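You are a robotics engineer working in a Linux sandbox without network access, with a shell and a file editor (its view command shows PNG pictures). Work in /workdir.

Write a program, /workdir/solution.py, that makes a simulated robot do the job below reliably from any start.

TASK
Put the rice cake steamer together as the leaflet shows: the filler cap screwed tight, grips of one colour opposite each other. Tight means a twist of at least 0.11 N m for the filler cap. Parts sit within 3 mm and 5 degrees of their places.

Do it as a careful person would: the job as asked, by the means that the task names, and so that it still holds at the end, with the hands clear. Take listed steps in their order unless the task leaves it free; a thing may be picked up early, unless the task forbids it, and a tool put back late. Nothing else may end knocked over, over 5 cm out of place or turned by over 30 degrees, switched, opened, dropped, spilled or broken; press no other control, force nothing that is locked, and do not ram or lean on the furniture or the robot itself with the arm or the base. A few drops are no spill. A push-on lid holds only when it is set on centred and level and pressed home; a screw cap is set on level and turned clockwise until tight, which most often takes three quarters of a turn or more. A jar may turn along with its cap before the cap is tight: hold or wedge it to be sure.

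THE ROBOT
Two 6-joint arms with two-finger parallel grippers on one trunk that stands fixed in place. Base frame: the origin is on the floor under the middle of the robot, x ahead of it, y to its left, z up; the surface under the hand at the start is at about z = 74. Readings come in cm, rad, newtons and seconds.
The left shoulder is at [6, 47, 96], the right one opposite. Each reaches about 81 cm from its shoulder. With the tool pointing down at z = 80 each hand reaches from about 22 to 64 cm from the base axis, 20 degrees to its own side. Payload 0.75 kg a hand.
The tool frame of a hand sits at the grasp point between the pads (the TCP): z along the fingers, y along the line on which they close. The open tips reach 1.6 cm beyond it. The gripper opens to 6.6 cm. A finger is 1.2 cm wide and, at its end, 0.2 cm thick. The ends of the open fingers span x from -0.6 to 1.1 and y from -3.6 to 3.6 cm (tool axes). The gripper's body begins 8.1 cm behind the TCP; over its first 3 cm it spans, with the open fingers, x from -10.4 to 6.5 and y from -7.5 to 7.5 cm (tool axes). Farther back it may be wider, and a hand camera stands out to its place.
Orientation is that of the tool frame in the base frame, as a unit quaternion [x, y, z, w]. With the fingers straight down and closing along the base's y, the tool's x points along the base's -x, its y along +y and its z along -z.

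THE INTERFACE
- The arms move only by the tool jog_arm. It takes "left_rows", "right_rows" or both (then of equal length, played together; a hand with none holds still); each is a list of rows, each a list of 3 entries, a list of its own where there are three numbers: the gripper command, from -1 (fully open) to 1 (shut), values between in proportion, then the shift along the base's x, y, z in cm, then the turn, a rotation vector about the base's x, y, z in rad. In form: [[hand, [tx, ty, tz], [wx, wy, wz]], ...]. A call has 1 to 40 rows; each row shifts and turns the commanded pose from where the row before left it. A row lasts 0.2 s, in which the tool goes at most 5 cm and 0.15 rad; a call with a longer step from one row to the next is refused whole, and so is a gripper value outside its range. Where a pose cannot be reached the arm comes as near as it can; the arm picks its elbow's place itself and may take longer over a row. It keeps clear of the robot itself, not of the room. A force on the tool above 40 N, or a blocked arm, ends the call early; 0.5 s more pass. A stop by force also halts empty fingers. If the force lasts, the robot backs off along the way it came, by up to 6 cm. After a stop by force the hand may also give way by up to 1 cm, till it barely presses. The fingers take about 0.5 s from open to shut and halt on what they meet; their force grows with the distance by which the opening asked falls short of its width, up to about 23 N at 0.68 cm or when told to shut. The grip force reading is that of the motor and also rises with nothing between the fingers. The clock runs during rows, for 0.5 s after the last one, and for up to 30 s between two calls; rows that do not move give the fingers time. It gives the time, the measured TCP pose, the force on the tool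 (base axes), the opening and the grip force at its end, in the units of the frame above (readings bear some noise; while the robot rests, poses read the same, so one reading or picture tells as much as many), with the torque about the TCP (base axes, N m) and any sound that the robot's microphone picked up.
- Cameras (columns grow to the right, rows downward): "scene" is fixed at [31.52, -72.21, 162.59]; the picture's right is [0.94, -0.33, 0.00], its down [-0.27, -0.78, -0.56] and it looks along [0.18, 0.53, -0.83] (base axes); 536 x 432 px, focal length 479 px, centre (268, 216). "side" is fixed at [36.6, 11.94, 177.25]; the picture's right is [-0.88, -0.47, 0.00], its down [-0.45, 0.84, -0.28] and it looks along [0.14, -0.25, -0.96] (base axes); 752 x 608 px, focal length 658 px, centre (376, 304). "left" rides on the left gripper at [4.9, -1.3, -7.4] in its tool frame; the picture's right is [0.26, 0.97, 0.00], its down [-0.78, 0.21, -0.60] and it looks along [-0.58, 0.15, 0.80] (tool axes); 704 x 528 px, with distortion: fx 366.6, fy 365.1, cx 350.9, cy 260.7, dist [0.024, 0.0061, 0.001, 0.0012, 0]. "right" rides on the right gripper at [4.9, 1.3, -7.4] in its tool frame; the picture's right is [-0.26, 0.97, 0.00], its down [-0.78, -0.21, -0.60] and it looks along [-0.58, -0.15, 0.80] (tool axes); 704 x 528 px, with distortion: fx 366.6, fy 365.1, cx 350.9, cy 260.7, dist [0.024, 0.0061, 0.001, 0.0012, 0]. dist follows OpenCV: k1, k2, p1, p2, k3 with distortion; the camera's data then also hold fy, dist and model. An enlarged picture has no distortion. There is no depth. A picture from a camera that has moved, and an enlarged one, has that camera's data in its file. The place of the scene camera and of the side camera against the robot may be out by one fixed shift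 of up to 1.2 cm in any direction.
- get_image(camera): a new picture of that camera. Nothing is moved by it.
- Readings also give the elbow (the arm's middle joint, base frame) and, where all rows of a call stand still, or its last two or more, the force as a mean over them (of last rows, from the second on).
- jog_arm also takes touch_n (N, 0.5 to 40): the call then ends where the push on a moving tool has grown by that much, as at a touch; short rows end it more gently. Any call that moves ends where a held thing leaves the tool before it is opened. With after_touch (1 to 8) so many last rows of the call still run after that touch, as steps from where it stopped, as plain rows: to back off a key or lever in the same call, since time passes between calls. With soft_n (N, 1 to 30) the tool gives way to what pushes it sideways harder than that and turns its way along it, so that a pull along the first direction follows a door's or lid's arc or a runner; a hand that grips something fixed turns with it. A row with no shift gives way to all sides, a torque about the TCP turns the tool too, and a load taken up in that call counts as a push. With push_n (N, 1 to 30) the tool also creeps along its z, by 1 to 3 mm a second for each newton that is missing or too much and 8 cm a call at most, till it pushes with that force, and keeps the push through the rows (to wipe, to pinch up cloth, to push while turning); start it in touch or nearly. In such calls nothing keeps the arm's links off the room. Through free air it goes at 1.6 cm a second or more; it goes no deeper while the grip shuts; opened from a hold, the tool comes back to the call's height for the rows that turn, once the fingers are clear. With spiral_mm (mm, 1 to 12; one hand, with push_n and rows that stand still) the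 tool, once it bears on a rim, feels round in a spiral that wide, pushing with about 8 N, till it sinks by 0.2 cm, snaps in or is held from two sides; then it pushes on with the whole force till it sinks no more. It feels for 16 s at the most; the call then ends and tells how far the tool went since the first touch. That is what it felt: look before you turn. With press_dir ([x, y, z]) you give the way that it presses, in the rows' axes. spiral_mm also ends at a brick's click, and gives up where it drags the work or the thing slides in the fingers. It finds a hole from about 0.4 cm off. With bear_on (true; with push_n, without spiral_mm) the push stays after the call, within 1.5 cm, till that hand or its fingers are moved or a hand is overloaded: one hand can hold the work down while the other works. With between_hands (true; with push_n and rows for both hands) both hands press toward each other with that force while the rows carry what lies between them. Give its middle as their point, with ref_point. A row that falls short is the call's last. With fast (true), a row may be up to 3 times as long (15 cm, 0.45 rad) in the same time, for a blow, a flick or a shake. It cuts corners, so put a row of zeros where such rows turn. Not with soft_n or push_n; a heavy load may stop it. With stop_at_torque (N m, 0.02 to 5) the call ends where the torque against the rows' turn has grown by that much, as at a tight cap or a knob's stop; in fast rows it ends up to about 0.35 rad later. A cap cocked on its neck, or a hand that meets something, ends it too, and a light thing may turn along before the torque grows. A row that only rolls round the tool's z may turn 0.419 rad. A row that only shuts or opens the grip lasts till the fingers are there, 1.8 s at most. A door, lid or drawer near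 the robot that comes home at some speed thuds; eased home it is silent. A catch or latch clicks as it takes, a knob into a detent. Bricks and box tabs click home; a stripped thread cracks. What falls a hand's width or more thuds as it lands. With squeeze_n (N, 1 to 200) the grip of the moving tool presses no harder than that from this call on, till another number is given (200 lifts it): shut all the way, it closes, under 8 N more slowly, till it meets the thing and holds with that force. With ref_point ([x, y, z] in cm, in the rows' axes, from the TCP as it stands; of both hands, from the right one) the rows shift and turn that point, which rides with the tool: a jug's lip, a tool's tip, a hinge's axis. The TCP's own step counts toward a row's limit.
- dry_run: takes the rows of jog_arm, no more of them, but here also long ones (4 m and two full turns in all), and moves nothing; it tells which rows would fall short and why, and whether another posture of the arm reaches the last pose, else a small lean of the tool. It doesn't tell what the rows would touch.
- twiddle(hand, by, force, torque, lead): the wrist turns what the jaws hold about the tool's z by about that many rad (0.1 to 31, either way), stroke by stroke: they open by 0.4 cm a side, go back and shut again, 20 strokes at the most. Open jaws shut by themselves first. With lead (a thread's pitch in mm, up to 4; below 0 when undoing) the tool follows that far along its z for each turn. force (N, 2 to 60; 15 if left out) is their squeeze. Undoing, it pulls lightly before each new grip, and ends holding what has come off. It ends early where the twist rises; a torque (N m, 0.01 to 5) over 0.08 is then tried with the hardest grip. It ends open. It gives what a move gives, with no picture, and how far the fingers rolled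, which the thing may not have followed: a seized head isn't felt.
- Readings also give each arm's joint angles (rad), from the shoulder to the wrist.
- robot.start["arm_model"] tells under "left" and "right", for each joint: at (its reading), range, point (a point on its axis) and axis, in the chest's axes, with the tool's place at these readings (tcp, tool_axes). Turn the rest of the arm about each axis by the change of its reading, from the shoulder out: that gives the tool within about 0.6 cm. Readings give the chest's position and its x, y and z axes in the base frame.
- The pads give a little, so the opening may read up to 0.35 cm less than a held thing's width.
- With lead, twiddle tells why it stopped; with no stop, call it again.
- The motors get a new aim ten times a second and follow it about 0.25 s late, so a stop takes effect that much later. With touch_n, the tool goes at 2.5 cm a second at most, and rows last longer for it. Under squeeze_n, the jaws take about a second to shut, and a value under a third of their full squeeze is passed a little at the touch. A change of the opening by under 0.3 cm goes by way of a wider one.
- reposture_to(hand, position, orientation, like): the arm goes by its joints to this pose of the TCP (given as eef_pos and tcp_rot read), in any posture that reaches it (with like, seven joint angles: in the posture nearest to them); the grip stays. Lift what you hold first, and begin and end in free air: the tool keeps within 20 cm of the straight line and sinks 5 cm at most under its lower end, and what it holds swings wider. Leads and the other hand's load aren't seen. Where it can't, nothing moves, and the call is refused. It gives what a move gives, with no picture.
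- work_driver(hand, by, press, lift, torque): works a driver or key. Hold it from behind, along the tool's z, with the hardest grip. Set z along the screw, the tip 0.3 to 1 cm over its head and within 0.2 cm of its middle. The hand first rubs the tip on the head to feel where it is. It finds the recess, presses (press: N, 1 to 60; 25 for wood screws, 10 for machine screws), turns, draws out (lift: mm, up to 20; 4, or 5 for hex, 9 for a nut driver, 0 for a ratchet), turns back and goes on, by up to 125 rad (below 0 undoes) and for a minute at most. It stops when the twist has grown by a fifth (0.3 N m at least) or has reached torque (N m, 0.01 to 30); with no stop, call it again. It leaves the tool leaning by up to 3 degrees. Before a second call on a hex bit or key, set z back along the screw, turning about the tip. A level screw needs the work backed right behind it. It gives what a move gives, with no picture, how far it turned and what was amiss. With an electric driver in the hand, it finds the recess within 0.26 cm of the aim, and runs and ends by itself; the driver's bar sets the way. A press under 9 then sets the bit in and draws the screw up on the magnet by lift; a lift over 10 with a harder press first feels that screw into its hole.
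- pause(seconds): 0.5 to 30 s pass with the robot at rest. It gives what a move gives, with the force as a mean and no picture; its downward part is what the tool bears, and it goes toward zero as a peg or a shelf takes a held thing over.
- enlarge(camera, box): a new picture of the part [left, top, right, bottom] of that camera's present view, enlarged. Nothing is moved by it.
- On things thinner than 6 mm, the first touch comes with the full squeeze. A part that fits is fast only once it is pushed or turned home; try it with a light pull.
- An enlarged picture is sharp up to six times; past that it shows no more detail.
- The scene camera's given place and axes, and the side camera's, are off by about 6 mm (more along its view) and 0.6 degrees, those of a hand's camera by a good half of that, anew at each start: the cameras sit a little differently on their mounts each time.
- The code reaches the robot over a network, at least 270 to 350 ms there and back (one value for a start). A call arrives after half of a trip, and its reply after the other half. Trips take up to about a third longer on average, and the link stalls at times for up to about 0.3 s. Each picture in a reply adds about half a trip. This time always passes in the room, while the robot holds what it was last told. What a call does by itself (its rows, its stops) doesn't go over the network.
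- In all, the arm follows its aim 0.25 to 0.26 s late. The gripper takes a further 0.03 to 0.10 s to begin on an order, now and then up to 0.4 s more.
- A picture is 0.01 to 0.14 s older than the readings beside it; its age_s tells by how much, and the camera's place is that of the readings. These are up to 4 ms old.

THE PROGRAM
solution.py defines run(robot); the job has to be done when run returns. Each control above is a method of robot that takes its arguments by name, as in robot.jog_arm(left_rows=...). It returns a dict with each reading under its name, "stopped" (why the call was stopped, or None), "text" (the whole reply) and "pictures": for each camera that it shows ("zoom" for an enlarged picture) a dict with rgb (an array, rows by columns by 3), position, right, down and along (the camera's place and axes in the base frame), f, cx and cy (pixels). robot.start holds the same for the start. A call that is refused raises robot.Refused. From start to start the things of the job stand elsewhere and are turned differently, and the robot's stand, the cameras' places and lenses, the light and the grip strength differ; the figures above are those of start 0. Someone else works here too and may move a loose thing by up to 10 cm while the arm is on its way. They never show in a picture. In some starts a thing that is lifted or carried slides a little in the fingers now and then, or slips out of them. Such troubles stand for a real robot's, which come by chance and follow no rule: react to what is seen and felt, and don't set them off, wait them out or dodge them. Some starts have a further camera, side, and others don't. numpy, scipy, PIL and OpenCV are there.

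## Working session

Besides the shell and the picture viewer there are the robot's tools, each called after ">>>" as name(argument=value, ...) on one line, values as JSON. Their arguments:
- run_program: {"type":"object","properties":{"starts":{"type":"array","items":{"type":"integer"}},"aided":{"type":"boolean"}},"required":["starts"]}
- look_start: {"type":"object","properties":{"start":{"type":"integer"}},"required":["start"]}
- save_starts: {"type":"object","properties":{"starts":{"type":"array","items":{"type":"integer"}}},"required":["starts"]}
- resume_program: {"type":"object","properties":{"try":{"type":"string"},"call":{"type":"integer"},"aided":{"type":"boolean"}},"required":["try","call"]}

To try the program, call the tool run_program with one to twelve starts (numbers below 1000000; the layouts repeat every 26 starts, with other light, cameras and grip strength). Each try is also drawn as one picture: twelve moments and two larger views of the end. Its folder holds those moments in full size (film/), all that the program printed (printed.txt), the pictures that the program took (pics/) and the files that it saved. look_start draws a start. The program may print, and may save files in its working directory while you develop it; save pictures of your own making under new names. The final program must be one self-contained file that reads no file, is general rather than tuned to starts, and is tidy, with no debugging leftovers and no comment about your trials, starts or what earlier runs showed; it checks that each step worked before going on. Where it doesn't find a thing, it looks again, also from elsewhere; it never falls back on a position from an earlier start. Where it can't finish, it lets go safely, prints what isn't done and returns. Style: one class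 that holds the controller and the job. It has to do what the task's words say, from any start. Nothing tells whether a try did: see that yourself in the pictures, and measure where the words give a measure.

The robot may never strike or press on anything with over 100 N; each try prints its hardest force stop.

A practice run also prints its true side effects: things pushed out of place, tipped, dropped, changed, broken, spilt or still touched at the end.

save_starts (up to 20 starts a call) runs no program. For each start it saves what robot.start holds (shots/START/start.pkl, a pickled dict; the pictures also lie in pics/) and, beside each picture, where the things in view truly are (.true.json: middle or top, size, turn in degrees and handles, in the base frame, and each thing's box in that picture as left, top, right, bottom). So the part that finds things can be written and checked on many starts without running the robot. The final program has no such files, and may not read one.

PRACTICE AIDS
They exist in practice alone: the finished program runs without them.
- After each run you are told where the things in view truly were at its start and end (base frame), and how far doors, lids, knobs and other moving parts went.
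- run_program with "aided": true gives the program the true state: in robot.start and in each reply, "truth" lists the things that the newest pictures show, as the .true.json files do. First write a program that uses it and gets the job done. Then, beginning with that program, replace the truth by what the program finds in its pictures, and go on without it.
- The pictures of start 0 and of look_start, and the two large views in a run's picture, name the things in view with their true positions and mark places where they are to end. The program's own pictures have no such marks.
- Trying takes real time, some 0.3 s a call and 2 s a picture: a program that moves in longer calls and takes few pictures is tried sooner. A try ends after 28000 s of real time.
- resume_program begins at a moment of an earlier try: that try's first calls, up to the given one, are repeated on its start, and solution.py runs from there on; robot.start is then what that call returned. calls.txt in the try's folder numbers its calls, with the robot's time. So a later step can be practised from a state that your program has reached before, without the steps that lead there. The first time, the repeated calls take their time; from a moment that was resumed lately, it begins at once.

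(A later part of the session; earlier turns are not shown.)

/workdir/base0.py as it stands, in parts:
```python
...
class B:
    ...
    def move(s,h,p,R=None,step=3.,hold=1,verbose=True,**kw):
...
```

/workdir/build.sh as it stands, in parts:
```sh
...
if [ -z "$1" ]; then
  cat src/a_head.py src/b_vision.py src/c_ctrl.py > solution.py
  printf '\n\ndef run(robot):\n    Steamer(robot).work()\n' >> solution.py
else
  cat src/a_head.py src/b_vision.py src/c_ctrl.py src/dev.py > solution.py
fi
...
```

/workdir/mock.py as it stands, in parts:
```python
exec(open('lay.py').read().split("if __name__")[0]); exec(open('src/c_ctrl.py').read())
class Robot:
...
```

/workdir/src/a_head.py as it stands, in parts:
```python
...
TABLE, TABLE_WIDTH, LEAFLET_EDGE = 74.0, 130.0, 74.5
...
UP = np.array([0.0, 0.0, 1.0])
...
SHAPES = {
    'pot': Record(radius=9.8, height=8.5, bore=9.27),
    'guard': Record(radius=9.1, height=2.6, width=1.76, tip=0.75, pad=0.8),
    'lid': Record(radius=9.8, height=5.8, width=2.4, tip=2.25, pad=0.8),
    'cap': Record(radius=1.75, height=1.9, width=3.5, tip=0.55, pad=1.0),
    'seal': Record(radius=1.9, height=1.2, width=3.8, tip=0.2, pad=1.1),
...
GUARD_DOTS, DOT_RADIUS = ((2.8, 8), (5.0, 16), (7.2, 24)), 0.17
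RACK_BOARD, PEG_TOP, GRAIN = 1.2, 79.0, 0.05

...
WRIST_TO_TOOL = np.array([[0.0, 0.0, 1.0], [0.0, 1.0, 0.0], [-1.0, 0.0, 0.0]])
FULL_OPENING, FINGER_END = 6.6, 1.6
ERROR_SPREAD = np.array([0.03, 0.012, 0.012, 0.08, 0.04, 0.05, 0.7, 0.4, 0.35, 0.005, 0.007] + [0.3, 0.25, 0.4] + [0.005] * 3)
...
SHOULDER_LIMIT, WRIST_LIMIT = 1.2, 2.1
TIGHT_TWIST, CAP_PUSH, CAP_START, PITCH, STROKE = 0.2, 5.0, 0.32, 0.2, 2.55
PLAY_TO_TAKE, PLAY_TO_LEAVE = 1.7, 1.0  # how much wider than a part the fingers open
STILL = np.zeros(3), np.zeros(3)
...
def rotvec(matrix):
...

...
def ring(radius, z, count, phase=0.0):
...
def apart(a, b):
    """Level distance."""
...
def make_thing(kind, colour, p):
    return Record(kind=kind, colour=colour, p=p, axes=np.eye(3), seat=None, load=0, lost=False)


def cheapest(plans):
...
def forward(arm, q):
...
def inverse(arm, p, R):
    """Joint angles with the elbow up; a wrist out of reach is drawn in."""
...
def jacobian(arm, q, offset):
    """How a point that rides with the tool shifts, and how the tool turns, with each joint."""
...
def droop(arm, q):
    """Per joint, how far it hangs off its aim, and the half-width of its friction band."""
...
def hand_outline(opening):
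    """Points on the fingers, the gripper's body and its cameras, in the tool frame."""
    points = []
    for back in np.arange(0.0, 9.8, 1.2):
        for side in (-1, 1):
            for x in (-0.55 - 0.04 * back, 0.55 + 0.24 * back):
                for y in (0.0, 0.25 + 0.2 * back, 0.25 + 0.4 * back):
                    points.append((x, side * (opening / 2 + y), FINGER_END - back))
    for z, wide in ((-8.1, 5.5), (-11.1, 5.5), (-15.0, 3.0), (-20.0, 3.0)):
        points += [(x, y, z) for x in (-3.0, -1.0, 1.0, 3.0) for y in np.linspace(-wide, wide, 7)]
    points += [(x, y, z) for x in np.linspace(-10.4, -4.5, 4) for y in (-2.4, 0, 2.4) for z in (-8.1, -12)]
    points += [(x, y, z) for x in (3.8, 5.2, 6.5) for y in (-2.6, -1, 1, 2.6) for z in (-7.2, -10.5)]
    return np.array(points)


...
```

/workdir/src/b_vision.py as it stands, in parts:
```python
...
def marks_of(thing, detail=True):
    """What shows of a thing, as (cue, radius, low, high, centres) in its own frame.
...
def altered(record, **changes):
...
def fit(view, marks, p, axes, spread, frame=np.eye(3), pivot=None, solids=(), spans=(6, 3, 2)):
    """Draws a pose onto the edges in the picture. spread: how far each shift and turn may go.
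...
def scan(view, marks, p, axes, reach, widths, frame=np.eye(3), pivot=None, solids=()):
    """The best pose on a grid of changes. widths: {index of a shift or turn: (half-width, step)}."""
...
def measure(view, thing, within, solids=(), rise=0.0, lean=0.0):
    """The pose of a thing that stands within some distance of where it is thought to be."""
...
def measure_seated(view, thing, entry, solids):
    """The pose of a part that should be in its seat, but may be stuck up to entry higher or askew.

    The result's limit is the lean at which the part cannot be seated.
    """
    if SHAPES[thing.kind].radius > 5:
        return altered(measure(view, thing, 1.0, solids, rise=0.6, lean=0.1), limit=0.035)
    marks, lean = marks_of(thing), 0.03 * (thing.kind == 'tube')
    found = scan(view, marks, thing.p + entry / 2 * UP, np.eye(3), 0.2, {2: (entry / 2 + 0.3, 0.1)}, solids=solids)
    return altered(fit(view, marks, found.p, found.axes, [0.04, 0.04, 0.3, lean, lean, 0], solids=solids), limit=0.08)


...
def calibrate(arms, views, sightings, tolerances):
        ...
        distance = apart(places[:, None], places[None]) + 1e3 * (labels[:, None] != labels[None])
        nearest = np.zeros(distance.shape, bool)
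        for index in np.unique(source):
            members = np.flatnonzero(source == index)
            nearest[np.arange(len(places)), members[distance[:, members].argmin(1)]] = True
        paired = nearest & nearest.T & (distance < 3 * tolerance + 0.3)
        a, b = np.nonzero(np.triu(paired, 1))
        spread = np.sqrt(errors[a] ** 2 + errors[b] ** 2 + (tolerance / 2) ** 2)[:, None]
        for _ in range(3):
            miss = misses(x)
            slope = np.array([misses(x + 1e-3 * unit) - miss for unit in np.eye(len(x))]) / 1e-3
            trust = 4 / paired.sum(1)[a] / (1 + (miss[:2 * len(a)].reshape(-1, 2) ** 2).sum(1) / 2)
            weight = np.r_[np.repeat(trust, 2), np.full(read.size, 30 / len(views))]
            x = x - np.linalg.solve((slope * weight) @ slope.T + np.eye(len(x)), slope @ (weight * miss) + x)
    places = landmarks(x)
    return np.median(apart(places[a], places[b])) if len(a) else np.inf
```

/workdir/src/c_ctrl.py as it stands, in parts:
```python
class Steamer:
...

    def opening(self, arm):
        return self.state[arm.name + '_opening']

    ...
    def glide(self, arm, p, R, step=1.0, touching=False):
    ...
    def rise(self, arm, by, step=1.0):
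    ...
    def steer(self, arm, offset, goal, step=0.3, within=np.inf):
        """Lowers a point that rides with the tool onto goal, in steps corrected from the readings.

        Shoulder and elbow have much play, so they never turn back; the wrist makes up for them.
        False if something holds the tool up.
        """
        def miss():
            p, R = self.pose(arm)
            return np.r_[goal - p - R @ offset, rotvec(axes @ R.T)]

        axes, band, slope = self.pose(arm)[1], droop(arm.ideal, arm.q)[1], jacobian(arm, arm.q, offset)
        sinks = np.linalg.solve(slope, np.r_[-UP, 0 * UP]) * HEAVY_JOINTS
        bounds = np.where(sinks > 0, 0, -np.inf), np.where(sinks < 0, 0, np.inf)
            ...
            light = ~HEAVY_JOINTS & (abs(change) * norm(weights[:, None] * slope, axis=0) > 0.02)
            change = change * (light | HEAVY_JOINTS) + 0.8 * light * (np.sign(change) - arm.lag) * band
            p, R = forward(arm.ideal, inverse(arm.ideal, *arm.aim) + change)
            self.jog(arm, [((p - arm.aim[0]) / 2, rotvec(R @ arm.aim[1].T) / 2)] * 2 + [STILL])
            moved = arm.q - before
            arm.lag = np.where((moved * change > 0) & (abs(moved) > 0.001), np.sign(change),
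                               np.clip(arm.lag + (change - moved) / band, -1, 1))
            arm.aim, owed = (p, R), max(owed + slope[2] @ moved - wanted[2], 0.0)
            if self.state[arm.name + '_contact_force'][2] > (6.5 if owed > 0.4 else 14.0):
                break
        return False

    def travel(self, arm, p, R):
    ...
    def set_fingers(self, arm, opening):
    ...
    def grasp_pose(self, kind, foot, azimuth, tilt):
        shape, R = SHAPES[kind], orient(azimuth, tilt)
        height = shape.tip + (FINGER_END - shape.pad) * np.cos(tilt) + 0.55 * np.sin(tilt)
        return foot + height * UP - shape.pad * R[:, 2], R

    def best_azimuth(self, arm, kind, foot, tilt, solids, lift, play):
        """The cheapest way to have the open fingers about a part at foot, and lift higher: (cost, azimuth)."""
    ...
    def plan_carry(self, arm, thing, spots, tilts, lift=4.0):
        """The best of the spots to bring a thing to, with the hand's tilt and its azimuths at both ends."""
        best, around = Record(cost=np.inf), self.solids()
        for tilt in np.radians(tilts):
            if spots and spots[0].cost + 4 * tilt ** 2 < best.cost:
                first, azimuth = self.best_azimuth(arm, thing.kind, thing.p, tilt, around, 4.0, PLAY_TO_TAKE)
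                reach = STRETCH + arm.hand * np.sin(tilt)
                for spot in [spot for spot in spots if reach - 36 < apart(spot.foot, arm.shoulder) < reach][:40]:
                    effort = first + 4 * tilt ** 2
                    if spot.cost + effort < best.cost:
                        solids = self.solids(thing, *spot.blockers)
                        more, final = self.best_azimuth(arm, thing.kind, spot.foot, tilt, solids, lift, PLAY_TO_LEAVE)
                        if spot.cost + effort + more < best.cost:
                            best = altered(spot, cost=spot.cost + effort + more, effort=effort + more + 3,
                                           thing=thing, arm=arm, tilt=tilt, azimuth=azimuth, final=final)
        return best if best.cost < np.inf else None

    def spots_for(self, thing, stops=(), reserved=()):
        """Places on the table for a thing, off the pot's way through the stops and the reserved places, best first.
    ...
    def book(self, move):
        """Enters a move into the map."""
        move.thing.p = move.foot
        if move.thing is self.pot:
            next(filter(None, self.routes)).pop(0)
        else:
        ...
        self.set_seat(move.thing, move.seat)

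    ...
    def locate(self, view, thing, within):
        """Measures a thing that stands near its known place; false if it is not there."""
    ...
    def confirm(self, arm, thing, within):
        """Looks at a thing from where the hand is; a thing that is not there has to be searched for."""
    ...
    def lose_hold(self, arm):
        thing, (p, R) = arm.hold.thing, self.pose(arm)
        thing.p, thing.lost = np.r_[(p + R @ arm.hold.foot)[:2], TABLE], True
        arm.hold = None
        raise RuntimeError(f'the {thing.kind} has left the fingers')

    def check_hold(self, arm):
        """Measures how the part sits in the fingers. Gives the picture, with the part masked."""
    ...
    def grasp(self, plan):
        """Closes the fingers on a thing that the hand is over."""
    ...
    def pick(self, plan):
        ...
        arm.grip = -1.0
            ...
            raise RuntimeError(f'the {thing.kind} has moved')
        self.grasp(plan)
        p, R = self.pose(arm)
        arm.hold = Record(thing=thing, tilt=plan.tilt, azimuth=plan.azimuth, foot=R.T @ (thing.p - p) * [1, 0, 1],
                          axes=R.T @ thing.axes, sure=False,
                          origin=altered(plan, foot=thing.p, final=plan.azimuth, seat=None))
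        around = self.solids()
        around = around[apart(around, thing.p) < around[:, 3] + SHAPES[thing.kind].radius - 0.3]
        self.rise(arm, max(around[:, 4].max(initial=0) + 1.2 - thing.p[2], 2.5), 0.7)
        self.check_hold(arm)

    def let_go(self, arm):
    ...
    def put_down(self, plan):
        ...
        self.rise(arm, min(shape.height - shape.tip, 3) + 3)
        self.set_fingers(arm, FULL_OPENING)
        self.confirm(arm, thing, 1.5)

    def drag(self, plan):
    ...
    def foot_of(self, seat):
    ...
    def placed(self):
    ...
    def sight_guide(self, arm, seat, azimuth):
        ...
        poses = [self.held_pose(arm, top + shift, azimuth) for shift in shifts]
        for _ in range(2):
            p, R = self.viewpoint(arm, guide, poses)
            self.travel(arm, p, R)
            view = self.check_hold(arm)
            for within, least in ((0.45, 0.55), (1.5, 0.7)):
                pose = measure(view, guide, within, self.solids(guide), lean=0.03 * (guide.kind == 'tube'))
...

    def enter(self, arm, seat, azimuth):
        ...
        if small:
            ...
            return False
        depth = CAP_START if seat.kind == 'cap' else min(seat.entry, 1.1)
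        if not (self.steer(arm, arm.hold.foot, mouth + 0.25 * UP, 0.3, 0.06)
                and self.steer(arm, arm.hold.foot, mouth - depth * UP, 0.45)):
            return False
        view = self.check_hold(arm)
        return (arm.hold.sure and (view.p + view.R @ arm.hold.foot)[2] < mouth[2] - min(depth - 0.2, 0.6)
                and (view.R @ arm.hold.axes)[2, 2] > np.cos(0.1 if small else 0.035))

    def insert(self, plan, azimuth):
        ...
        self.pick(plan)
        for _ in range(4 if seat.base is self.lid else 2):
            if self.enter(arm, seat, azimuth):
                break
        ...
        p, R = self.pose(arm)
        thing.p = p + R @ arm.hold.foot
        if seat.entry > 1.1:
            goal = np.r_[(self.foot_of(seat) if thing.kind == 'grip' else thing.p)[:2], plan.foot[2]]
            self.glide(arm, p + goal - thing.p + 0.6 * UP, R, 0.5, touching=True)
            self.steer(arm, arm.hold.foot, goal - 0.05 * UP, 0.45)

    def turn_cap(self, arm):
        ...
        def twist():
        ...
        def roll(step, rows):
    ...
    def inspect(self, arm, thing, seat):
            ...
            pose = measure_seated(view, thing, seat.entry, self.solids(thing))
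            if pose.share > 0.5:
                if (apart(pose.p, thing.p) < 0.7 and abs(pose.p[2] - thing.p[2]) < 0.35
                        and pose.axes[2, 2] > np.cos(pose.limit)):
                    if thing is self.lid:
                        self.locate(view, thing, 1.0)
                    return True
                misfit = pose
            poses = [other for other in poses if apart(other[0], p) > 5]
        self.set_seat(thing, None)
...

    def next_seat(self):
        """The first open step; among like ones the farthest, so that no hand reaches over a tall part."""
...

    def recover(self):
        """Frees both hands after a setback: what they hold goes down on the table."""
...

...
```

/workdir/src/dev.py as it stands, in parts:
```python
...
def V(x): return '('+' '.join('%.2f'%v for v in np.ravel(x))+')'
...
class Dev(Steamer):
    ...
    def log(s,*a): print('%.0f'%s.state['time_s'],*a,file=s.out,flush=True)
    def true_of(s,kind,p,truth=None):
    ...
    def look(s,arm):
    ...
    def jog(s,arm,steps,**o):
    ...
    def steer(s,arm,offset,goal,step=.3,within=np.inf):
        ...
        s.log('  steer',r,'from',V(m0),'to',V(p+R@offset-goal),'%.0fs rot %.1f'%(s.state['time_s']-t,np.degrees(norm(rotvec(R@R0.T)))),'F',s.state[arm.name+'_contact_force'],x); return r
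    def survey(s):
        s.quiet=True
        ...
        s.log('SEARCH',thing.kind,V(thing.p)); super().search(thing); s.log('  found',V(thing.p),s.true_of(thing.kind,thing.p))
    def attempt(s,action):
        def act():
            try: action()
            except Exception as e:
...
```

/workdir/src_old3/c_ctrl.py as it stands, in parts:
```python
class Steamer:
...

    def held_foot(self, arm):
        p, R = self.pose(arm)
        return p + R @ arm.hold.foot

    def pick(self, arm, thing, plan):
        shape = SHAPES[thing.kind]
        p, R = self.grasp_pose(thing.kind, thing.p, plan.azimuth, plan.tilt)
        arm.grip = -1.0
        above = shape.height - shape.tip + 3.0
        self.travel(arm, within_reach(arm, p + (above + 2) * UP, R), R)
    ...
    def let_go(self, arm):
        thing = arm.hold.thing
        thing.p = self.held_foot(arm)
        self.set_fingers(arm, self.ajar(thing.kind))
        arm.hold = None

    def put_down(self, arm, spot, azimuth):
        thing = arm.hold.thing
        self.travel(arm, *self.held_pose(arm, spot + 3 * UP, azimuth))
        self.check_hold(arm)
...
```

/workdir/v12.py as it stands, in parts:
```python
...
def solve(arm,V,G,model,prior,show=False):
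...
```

View /workdir/tmp/m1.png

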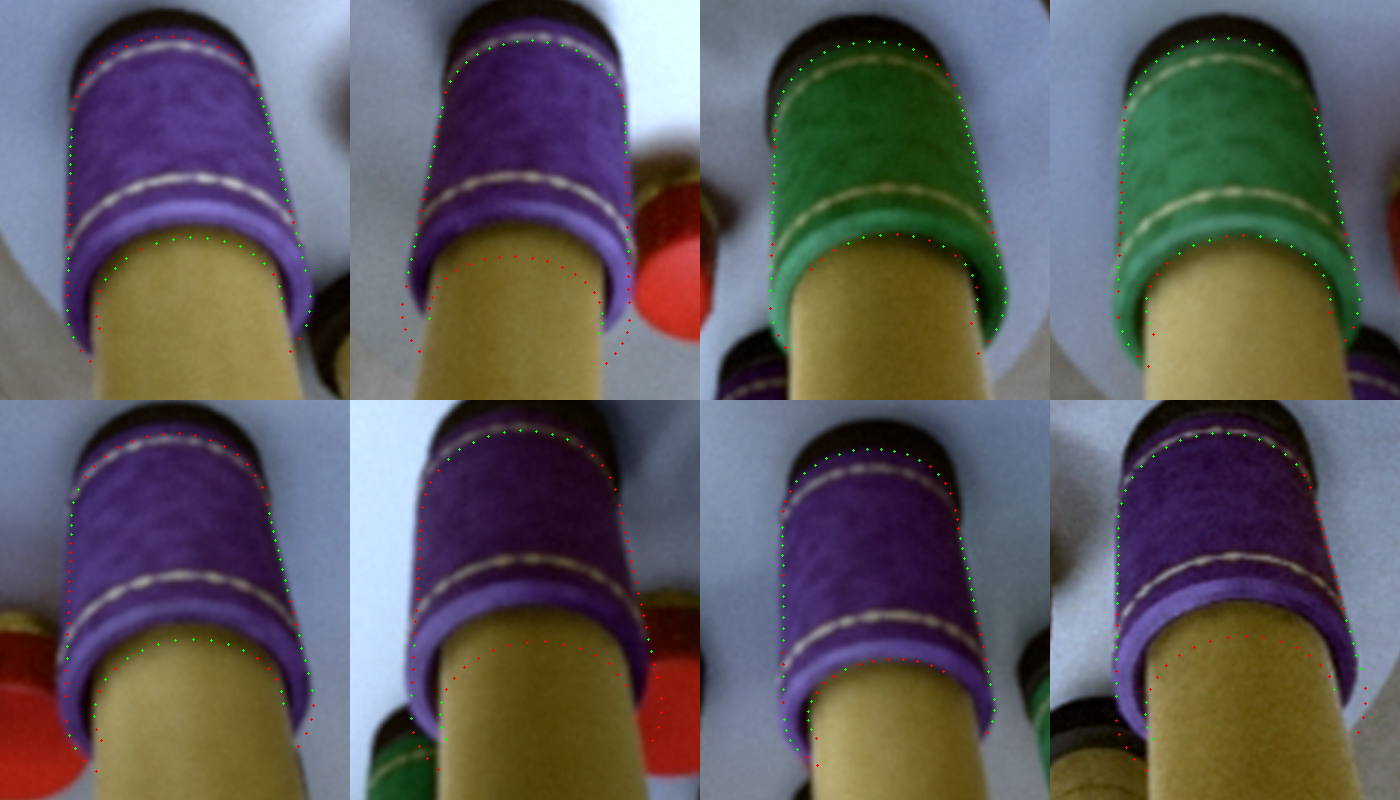

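```bash
cd /workdir; cp src_old6/b_vision.py src/b_vision.py; python - <<'E'
def sub(f,*pairs):
    s=open(f).read()
    for a,b in pairs:
        assert s.count(a)==1,(a,s.count(a)); s=s.replace(a,b)
    open(f,'w').write(s)
sub('src/a_head.py',
("for x in (-0.55 - 0.04 * back, 0.55 + 0.24 * back):","for x in (-0.55 - 0.04 * back, max(FINGER_HEEL, 0.55 + 0.24 * back)):"),
("FULL_OPENING, FINGER_END = 6.6, 1.6","FULL_OPENING, FINGER_END, FINGER_HEEL = 6.6, 1.6, 1.0"),
("seat=None, load=0, lost=False)","seat=None, load=0, lost=False, tried=[])"),
("TIGHT_TWIST, CAP_PUSH, CAP_START, PITCH, STROKE = 0.2, 5.0, 0.32, 0.2, 2.55","TIGHT_TWIST, CAP_PUSH, CAP_START, PITCH, STROKE = 0.2, 5.0, 0.32, 0.2, 2.55\nWIGGLE, SINK_PER_CIRCLE = 0.15, 0.14"),
)
sub('src/b_vision.py',
("""    The result's limit is the lean at which the part cannot be seated.
    \"\"\"
    if SHAPES[thing.kind].radius > 5:
        return altered(measure(view, thing, 1.0, solids, rise=0.6, lean=0.1), limit=0.035)
    marks, lean = marks_of(thing), 0.03 * (thing.kind == 'tube')
    found = scan(view, marks, thing.p + entry / 2 * UP, np.eye(3), 0.2, {2: (entry / 2 + 0.3, 0.1)}, solids=solids)
    return altered(fit(view, marks, found.p, found.axes, [0.04, 0.04, 0.3, lean, lean, 0], solids=solids), limit=0.08)
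""","""    The result tells whether it sits. A grip slides freely, and its seam may pass for its lower edge.
    \"\"\"
    if SHAPES[thing.kind].radius > 5:
        pose, most_lean = measure(view, thing, 1.0, solids, rise=0.6, lean=0.1), 0.035
    else:
        marks, lean = marks_of(thing), 0.03 * (thing.kind == 'tube')
        found = scan(view, marks, thing.p + entry / 2 * UP, np.eye(3), 0.2, {2: (entry / 2 + 0.3, 0.1)}, solids=solids)
        pose, most_lean = fit(view, marks, found.p, found.axes, [0.04, 0.04, 0.3, lean, lean, 0], solids=solids), 0.08
    low = abs(pose.p[2] - thing.p[2]) < 0.35 + GRIP_SEAM * (thing.kind == 'grip')
    return altered(pose, sits=low and apart(pose.p, thing.p) < 0.7 and pose.axes[2, 2] > np.cos(most_lean))
"""))
sub('src/a_head.py',("RACK_BOARD, PEG_TOP, GRAIN = 1.2, 79.0, 0.05","RACK_BOARD, PEG_TOP, GRIP_SEAM, GRAIN = 1.2, 79.0, 0.6, 0.05"))
sub('src/c_ctrl.py',
("""    def opening(self, arm):""","""    def held_foot(self, arm):
        p, R = self.pose(arm)
        return p + R @ arm.hold.foot

    def borne(self, arm):
        \"\"\"The upward force on the tool.\"\"\"
        return self.state[arm.name + '_contact_force'][2]

    def opening(self, arm):"""),
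("        False if something holds the tool up.","        False if something holds the tool up short of it."),
("""            if self.state[arm.name + '_contact_force'][2] > (6.5 if owed > 0.4 else 14.0):
                break
        return False
""","""            if self.borne(arm) > (6.5 if owed > 0.4 else 14.0):
                break
        return miss()[2] > -0.35

    def wiggle(self, arm, goal):
        \"\"\"Lowers the held part toward goal while the wrist circles, so that it slips off a rim that it meets.\"\"\"
        band, slope = droop(arm.ideal, arm.q)[1], jacobian(arm, arm.q, arm.hold.foot)
        way, wrist = goal - self.held_foot(arm), slice(3, 5)
        start, sink = inverse(arm.ideal, *arm.aim), np.linalg.solve(slope, np.r_[way, 0 * UP])
        start[wrist] -= (arm.lag * band)[wrist]
        circle = ring(1.0, 0, 6)[:, :2] * (WIGGLE / norm(slope[:2, wrist], axis=0) + band[wrist])
        circles = max(round(-way[2] / SINK_PER_CIRCLE), 2)
        joints = np.linspace(start, start + sink, 6 * circles + 1)
        joints[:-1, wrist] += np.tile(circle, (circles, 1))
        aims = [arm.aim] + [forward(arm.ideal, q) for q in joints]
        self.jog(arm, [(b[0] - a[0], rotvec(b[1] @ a[1].T)) for a, b in zip(aims, aims[1:])] + [STILL])
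        arm.aim, arm.lag[wrist] = aims[-1], 0
"""),
("+ 0.55 * np.sin(tilt)","+ FINGER_HEEL * np.sin(tilt)"),
("""            if spots and spots[0].cost + 4 * tilt ** 2 < best.cost:
""","""            awkward = 4 * tilt ** 2 + 1.5 * thing.tried.count((arm.name, tilt))
            if spots and spots[0].cost + awkward < best.cost:
"""),
("effort = first + 4 * tilt ** 2","effort = first + awkward"),
("""        move.thing.p = move.foot
""","""        move.thing.p, move.thing.tried = move.foot, []
"""),
("""        thing, (p, R) = arm.hold.thing, self.pose(arm)
        thing.p, thing.lost = np.r_[(p + R @ arm.hold.foot)[:2], TABLE], True
""","""        thing = arm.hold.thing
        thing.p, thing.lost = np.r_[self.held_foot(arm)[:2], TABLE], True
"""),
("""        self.grasp(plan)
        p, R = self.pose(arm)
""","""        thing.tried.append((arm.name, plan.tilt))
        self.grasp(plan)
        p, R = self.pose(arm)
"""),
("""        around = self.solids()
        around = around[apart(around, thing.p) < around[:, 3] + SHAPES[thing.kind].radius - 0.3]
        self.rise(arm, max(around[:, 4].max(initial=0) + 1.2 - thing.p[2], 2.5), 0.7)
        self.check_hold(arm)
""","""        self.lift_clear(arm)
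        self.check_hold(arm)

    def lift_clear(self, arm):
        \"\"\"Lifts the held part straight off what it stands on or in.\"\"\"
        foot, around = self.held_foot(arm), self.solids()
        around = around[apart(around, foot) < around[:, 3] + SHAPES[arm.hold.thing.kind].radius - 0.3]
        self.rise(arm, max(around[:, 4].max(initial=0) + 1.2 - foot[2], 2.5), 0.7)
"""),
("""        self.set_fingers(arm, FULL_OPENING)
        self.confirm(arm, thing, 1.5)
""","""        self.set_fingers(arm, FULL_OPENING)
        thing.lost = not self.locate(self.look(arm), thing, 1.5)
"""),
("""        depth = CAP_START if seat.kind == 'cap' else min(seat.entry, 1.1)
        if not (self.steer(arm, arm.hold.foot, mouth + 0.25 * UP, 0.3, 0.06)
                and self.steer(arm, arm.hold.foot, mouth - depth * UP, 0.45)):
            return False
        view = self.check_hold(arm)
        return (arm.hold.sure and (view.p + view.R @ arm.hold.foot)[2] < mouth[2] - min(depth - 0.2, 0.6)
                and (view.R @ arm.hold.axes)[2, 2] > np.cos(0.1 if small else 0.035))
""","""        if not self.steer(arm, arm.hold.foot, mouth + 0.35 * UP, 0.3, 0.12):
            return False
        goal = mouth - (CAP_START + 0.15 if seat.kind == 'cap' else 1.0) * UP
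        for _ in range(3):
            if self.held_foot(arm)[2] > goal[2] + 0.25 and self.borne(arm) < 8:
                self.wiggle(arm, goal)
        if seat.kind == 'cap':
            return True  # the thread holds from here on: a lifted cap would take the lid along
        upright = (self.check_hold(arm).R @ arm.hold.axes)[2, 2] > np.cos(0.15 if small else 0.035)
        return arm.hold.sure and upright and self.held_foot(arm)[2] < mouth[2] - 0.55
"""),
("""        for _ in range(4 if seat.base is self.lid else 2):
""","""        for _ in range(3):
"""),
("""        thing.p = p + R @ arm.hold.foot
        if seat.entry > 1.1:
            goal = np.r_[(self.foot_of(seat) if thing.kind == 'grip' else thing.p)[:2], plan.foot[2]]
            self.glide(arm, p + goal - thing.p + 0.6 * UP, R, 0.5, touching=True)
            self.steer(arm, arm.hold.foot, goal - 0.05 * UP, 0.45)
""","""        thing.p = self.held_foot(arm)
        goal = np.r_[(self.foot_of(seat) if thing.kind == 'grip' else thing.p)[:2], plan.foot[2]]
        if thing.p[2] > goal[2] + 1.0:
            self.glide(arm, p + goal - thing.p + 0.6 * UP, R, 0.5, touching=True)
        if thing.kind != 'cap':
            self.steer(arm, arm.hold.foot, goal + 0.05 * UP, 0.4)
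"""),
("""        for _ in range(2):
            self.jog(arm, roll(0.04, 4) + [STILL] * 2, push_n=CAP_PUSH)
            tight = twist() > TIGHT_TWIST
        return tight
""","""        twists = []
        for _ in range(3):
            self.jog(arm, roll(0.04, 4) + [STILL] * 2, push_n=CAP_PUSH)
            twists.append(twist())
        return np.median(twists) > TIGHT_TWIST
"""),
("""            if pose.share > 0.5:
                if (apart(pose.p, thing.p) < 0.7 and abs(pose.p[2] - thing.p[2]) < 0.35
                        and pose.axes[2, 2] > np.cos(pose.limit)):
                    if thing is self.lid:
                        self.locate(view, thing, 1.0)
                    return True
                misfit = pose
""","""            if pose.share > 0.5 and pose.sits:
                if thing is self.lid:
                    self.locate(view, thing, 1.0)
                return True
            if pose.share > 0.5:
                misfit = pose
"""))
s=open('src/c_ctrl.py').read()
s=s[:s.index("    def recover(self):")]+'''    def set_aside(self, arm):
        """Puts what a hand holds down on the table."""
        thing, solids, plans = arm.hold.thing, self.solids(), []
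        for spot in self.spots_for(thing):
            if not spot.blockers and len(plans) < 20:
                cost, final = self.best_azimuth(arm, thing.kind, spot.foot, arm.hold.tilt, solids, 4.0, 1.0)
                if cost < np.inf:
                    plans.append(altered(spot, cost=spot.cost + cost, arm=arm, thing=thing, final=final,
                                         azimuth=arm.hold.azimuth))
        self.lift_clear(arm)
        self.put_down(cheapest(plans) or arm.hold.origin)

    def free_hand(self, arm):
        """Frees a hand after a setback. A part that has entered its seat stays there."""
        for _ in range(2):
            if arm.hold:
                seat, foot = self.next_seat(), self.held_foot(arm)
                if apart(foot, self.foot_of(seat)) > 0.8 or foot[2] > self.foot_of(seat)[2] + seat.entry + 0.1:
                    self.attempt(self.set_aside, arm)
        if arm.hold:
            arm.hold.thing.p, arm.hold.thing.lost = self.held_foot(arm), True
            arm.hold = None
        if not arm.parked:
            self.set_fingers(arm, max(self.opening(arm) + 1.5, 4.5))
            self.rise(arm, 4.0)

    def attempt(self, action, *arguments):
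        """Whether the action went through without a setback."""
        try:
            action(*arguments)
        except (RuntimeError, self.robot.Refused) as setback:
            print(f'Setback: {setback}')
            return False
        return True

    def work(self):
        setbacks = 0
        try:
            for _ in range(150):
                done = len(self.placed())
                if setbacks > 8 or (self.seats and not self.next_seat()):
                    break
                if not self.attempt(self.advance):
                    setbacks += 1
                    for arm in self.arms:
                        self.attempt(self.free_hand, arm)
                elif len(self.placed()) > done:
                    setbacks = 0
        except LookupError as reason:
            print(f'Cannot go on: {reason}')
        for arm in self.arms:
            self.attempt(self.park, arm)
        undone = [seat.kind for seat in self.seats if not seat.part] if self.seats else ['everything']
        print('Not done: ' + ', '.join(undone) if undone else 'The steamer is put together.')
'''
open('src/c_ctrl.py','w').write(s)
sub('src/dev.py',("def attempt(s,action):\n        def act():\n            try: action()","def attempt(s,action,*a):\n        def act():\n            try: action(*a)"),
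("    def survey(s):","""    def wiggle(s,arm,goal):
        m=s.held_foot(arm)-goal; super().wiggle(arm,goal); f,tilt=s.true_of(arm.hold.thing.kind,s.held_foot(arm),s.state.get('truth'))
        s.log('  wiggle from',V(m),'to',V(s.held_foot(arm)-goal),'F',s.state[arm.name+'_contact_force'],'true',V(f),tilt)
    def survey(s):"""))
E
./build.sh dev; cat mk.sh; cat mock.py | head -60
```

```text
 1748 11344 93011 solution.py
export OMP_NUM_THREADS=1 OPENBLAS_NUM_THREADS=1
(python mock.py $(seq 0 12) > tmp/mk0.txt 2>&1 & python mock.py $(seq 13 25) > tmp/mk1.txt 2>&1; wait); cat tmp/mk0.txt tmp/mk1.txt > tmp/mk.txt
exec(open('lay.py').read().split("if __name__")[0]); exec(open('src/c_ctrl.py').read())
class Robot:
    class Refused(Exception): pass
    def __init__(s,i): s.start=pickle.load(open(f'shots/{i}/start.pkl','rb'))
class Mock(Steamer):
    def __init__(s,i,verbose=False):
        super().__init__(Robot(i)); s.i=i; s.rows=0; s.pics=0; s.calls=0; s.events=[]; s.op={'left':6.6,'right':6.6}; s.verbose=verbose; s.worst=[]
    def opening(s,arm): return s.op[arm.name]
    def jog(s,arm,steps,**o):
        s.rows+=len(steps); s.calls+=1; arm.parked=False
        s.op[arm.name]=(1-arm.grip)*3.3
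        if arm.grip==1 and s.want: s.op[arm.name]=SHAPES[s.want.kind].width-.1
    want=None
    def follow(s,arm,path,touching=False):
        s.jog(arm,path); S=s.solids(); O=hand_outline(s.opening(arm)); other=s.left if arm is s.right else s.right
        po,Ro=s.pose(other); Po=np.vstack([hand_outline(6.6)@Ro.T+po,np.linspace(po-other.hand*Ro[:,2],elbow_of(other,other.q),8)])
        caller=sys._getframe(1).f_code.co_name; m=9; mo=99; k=None; lim=None
        for p,R in path:
            q=inverse(arm,p,R); r=s.room(arm,p,R,S,O)
            if r.min()<m: m=r.min(); k=S[r.argmin()]
            P=np.vstack([O@R.T+p,np.linspace(p-arm.hand*R[:,2],elbow_of(arm,q),8)])
            mo=min(mo,cKDTree(Po).query(P)[0].min())
            M=s.state['arm_model'][arm.name]; side=np.sign(M['axis'][0][2]); rg=np.sort(np.array(M['range'])[JOINTS]*np.array([side,1,1,side,1,side])[:,None],axis=1)
            bad=(q<rg[:,0]+.01)|(q>rg[:,1]-.01)
            if bad.any() or norm(forward(arm,q)[0]-p)>.05: lim=(np.flatnonzero(bad),q)
        arm.q=q
        if (caller=='travel' and m<.6 and k[3]<99) or m<-.3 and caller!='glide' and k[3]<99 or mo<6 or lim: s.events.append(f'[{s.stage} {caller} room {m:.1f} {k} other {mo:.0f} lim {lim}]')
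    stage='survey'
    def steer(s,arm,offset,goal,step=.3,within=np.inf):
        p,R=s.pose(arm); n=int(abs((goal-p-R@offset)[2])/step)+1; s.calls+=n; s.rows+=2*n
        arm.q=inverse(arm,goal-R@offset,R); return True
    def look(s,arm):
        s.pics+=1; pic=dict(s.state['pictures'][arm.name]); p,R=s.pose(arm); ax=R@arm.mount[1]
        pic.update(position=p+R@arm.mount[0],right=ax[:,0],down=ax[:,1],along=ax[:,2])
        arm.view=make_view(arm,pic,s.opening(arm)); return arm.view
    def locate(s,view,thing,within):
        seen=match(view,marks_of(thing,False),thing.p[None],thing.axes,.3,10,s.solids(thing))[1][0]
        if seen<.33: s.events.append(f'[{s.stage} {sys._getframe(1).f_code.co_name} seen {thing.kind} {seen:.2f}]')
        return True
    def check_hold(s,arm):
        g=globals(); old=g['measure_held']; g['measure_held']=lambda v,t,h:Record(p=v.p+v.R@h.foot,axes=v.R@h.axes,share=1,count=99)
        try: return super().check_hold(arm)
        finally: g['measure_held']=old
    def turn_cap(s,arm):
        s.strokes=getattr(s,'strokes',0)+1; arm.q[5]=STROKE; return s.strokes>3
    def inspect(s,arm,thing,seat):
        g=globals(); old=g['measure_seated']
        def m(v,t,e,solids):
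            seen=match(v,marks_of(t),t.p[None],t.axes,.3,10,solids)[1][0]
            if seen<.45: s.events.append(f'[{s.stage} seated seen {seen:.2f}]')
            return Record(p=t.p,axes=t.axes,score=1,share=1,seen=1,limit=1)
        g['measure_seated']=m
        try: return super().inspect(arm,thing,seat)
        finally: g['measure_seated']=old
    def sight_guide(s,arm,seat,az):
        g=globals(); old=g['measure']
        def m(v,t,w,solids=(),**k):
            seen=match(v,marks_of(t),t.p[None],t.axes,.3,10,solids)[1][0]
            if seen<.7: s.events.append(f'[{s.stage} guide seen {seen:.2f}]')
            return Record(p=t.p,axes=t.axes,score=1,share=1,seen=1)
```

```bash
cd /workdir; python - <<'E'
s=open('mock.py').read()
s=s.replace("seen=1,limit=1)","seen=1,sits=True)")
s=s.replace("    def look(s,arm):","    def borne(s,arm): return 0\n    def wiggle(s,arm,goal): s.steer(arm,arm.hold.foot,goal)\n    def look(s,arm):",1)
open('mock.py','w').write(s)
E
sed -n '60,120p' mock.py; OMP_NUM_THREADS=1 timeout 500 python mock.py 13 | cut -c1-600; (bash mk.sh > /dev/null 2>&1 &)
```

```text
            seen=match(v,marks_of(t),t.p[None],t.axes,.3,10,solids)[1][0]
            if seen<.7: s.events.append(f'[{s.stage} guide seen {seen:.2f}]')
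            return Record(p=t.p,axes=t.axes,score=1,share=1,seen=1)
        g['measure']=m
        try: return super().sight_guide(arm,seat,az)
        finally: g['measure']=old
    def survey(s):
        g=globals(); g['white_balance']=lambda v:np.ones(3)
        s.things=[make_thing(t.kind,t.colour,t.p) for t in layout(s.i)]
        for t,u in zip(s.things,layout(s.i)): t.axes=u.axes
        s.pot,s.guard,s.lid=(next(t for t in s.things if t.kind==k) for k in('pot','guard','lid'))
        low=np.min([t.p[:2]-SHAPES[t.kind].radius for t in s.things],0); high=np.max([t.p[:2]+SHAPES[t.kind].radius for t in s.things],0)
        ry=np.mean([t.p[1] for t in s.things if t.kind=='tube']); e=iter([1,max(ry+96-high[1],50-high[1],4),25]); g['table_edge']=lambda *a:next(e)
        s.map_table([]); s.sweep()
        for arm,disc in((s.right,s.guard),(s.left,s.lid)):
            list(s.overlook(arm,disc.p,CLOSE_UPS)); list(s.overlook(arm,s.pot.p,CLOSE_UPS[:1]))
    def pick(s,plan):
        assert s.hops<22
        s.want=plan.thing; s.stage=('in ' if plan.seat else 'hop ')+plan.thing.kind; super().pick(plan)
    def let_go(s,arm): s.want=None; super().let_go(arm)
    def grasp(s,plan): s.want=plan.thing; super().grasp(plan)
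    def screw(s,arm): s.rows+=60
    def put_down(s,plan):
        t=plan.arm.hold.thing; p=t.p.copy(); super().put_down(plan); s.hops+=1
        s.events.append('%s:%s(%d,%d)>(%d,%d)t%d'%(plan.arm.name[0],t.kind,*p[:2],*t.p[:2],round(np.degrees(plan.tilt))))
    hops=0
    def drag(s,pl):
        s.stage='drag'; s.events.append('%s:POT(%d,%d)>(%d,%d)c%.0f'%(pl.arm.name[0],*s.pot.p[:2],*pl.foot[:2],pl.cost)); super().drag(pl)
    def install(s,plan):
        thing=plan.thing
        if plan.cost>6 or plan.tilt>.4: s.events.append(f'IN:{thing.kind}/c{plan.cost:.0f}t{np.degrees(plan.tilt):.0f}')
        super().install(plan)
    def rehearse(s,routes,bound):
        t=time.time(); e=super().rehearse(routes,bound); s.tried.append(round(e))
        if s.verbose: print([np.array(r)[:,:2].round().tolist() if r else [] for r in routes],round(e,1),round(time.time()-t,1))
        return e
    tried=[]
if __name__=='__main__':
    for i in map(int,sys.argv[1:]):
        t=time.time(); m=Mock(i,len(sys.argv)==2); m.tried=[]
        if len(layout(i))!=16: print(i,'layout has',len(layout(i)))
        try: m.work()
        except AssertionError: pass
        print(f'== {i} cpu {time.time()-t:.0f} rows {m.rows} calls {m.calls} pics {m.pics} hops {m.hops} best {min(m.tried,default=0)} of {len(m.tried)} left {sum(not x.part for x in m.seats)}',' '.join(m.events),flush=True)
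[[[50.0, -5.0]], [[64.0, -33.0], [58.0, -51.0]]] 139.6 2.0
[[[50.0, -5.0]], [[64.0, -33.0], [60.0, -45.0]]] 251 2.0
[[[50.0, -5.0]], [[64.0, -33.0], [62.0, -41.0], [52.0, -53.0]]] 138.6 2.3
[[[44.0, -3.0]], [[54.0, -11.0], [64.0, -35.0], [58.0, -49.0]]] 252 3.2
[[[44.0, -3.0]], [[56.0, -11.0], [64.0, -37.0], [54.0, -53.0]]] 252 2.2
[[[44.0, -3.0]], [[64.0, -19.0], [62.0, -45.0]]] 252 1.7
[[[44.0, 3.0]], [[64.0, -27.0], [60.0, -53.0]]] 252 1.7
[[[44.0, 3.0]], [[58.0, -19.0], [64.0, -37.0], [58.0, -47.0]]] 253 1.8
[[[44.0, 3.0]], [[64.0, -27.0], [62.0, -43.0]]] 252 1.9
[[[58.0, 5.0], [54.0, -13.0]], [[64.0, -35.0], [58.0, -49.0]]] 257 1.4
[[[58.0, 5.0], [54.0, -13.0]], [[64.0, -35.0], [62.0, -45.0]]] 258 1.4
[[[58.0, 5.0], [54.0, -13.0]], [[64.0, -35.0], [62.0, -41.0], [54.0, -53.0]]] 259 1.4
[[[62.0, -3.0], [58.0, -21.0]], [[64.0, -35.0], [58.0, -49.0]]] 253 2.2
[[[62.0, -3.0], [58.0, -21.0]], [[64.0, -35.0], [62.0, -45.0]]] 254 1.9
[[[62.0, -3.0], [58.0, -21.0]], [[64.0, -35.0], [62.0, -41.0], [54.0, -53.0]]] 253 2.1
[[[60.0, -5.0], [60.0, -27.0]], [[64.0, -33.0], [58.0, -51.0]]] 252 2.4
[[[60.0, -5.0], [60.0, -27.0]], [[64.0, -33.0], [60.0, -45.0]]] 253 2.1
[[[60.0, -5.0], [60.0, -27.0]], [[64.0, -33.0], [62.0, -41.0], [52.0, -53.0]]] 251 2.5
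[[[60.0, -5.0], [64.0, -43.0]], [[58.0, -47.0]]] 252 2.4
[[[60.0, -5.0], [64.0, -43.0]], [[56.0, -53.0]]] 252 2.5
[[[60.0, -5.0], [64.0, -43.0]], [[52.0, -49.0]]] 137.9 2.6
[[[60.0, -5.0], [64.0, -37.0]], [[58.0, -47.0]]] 252 3.5
[[[60.0, -5.0], [64.0, -37.0]], [[56.0, -53.0]]] 251 2.8
[[[60.0, -5.0], [64.0, -37.0]], [[62.0, -43.0]]] 253 2.4
The steamer is put together.
== 13 cpu 68 rows 3727 calls 652 pics 214 hops 10 best 138 of 24 left 0 r:seal(62,-9)>(40,-37)t28 l:POT(61,5)>(60,-5)c4 r:guard(66,-25)>(43,-54)t20 r:POT(60,-5)>(64,-43)c2 r:POT(64,-43)>(52,-49)c2 r:seal(47,-6)>(54,-23)t0 l:lid(64,30)>(53,-6)t44 r:cap(39,3)>(48,-9)t10 [in seal seated seen 0.38] [in seal seated seen 0.38] [in seal seated seen 0.38] l:seal(43,19)>(40,-3)t10 [in seal seated seen 0.38] l:grip(42,27)>(40,-1)t10 l:grip(43,11)>(40,-5)t20 l:grip(42,52)>(40,-1)t10 l:grip(66,46)>(40,-5)t20
```

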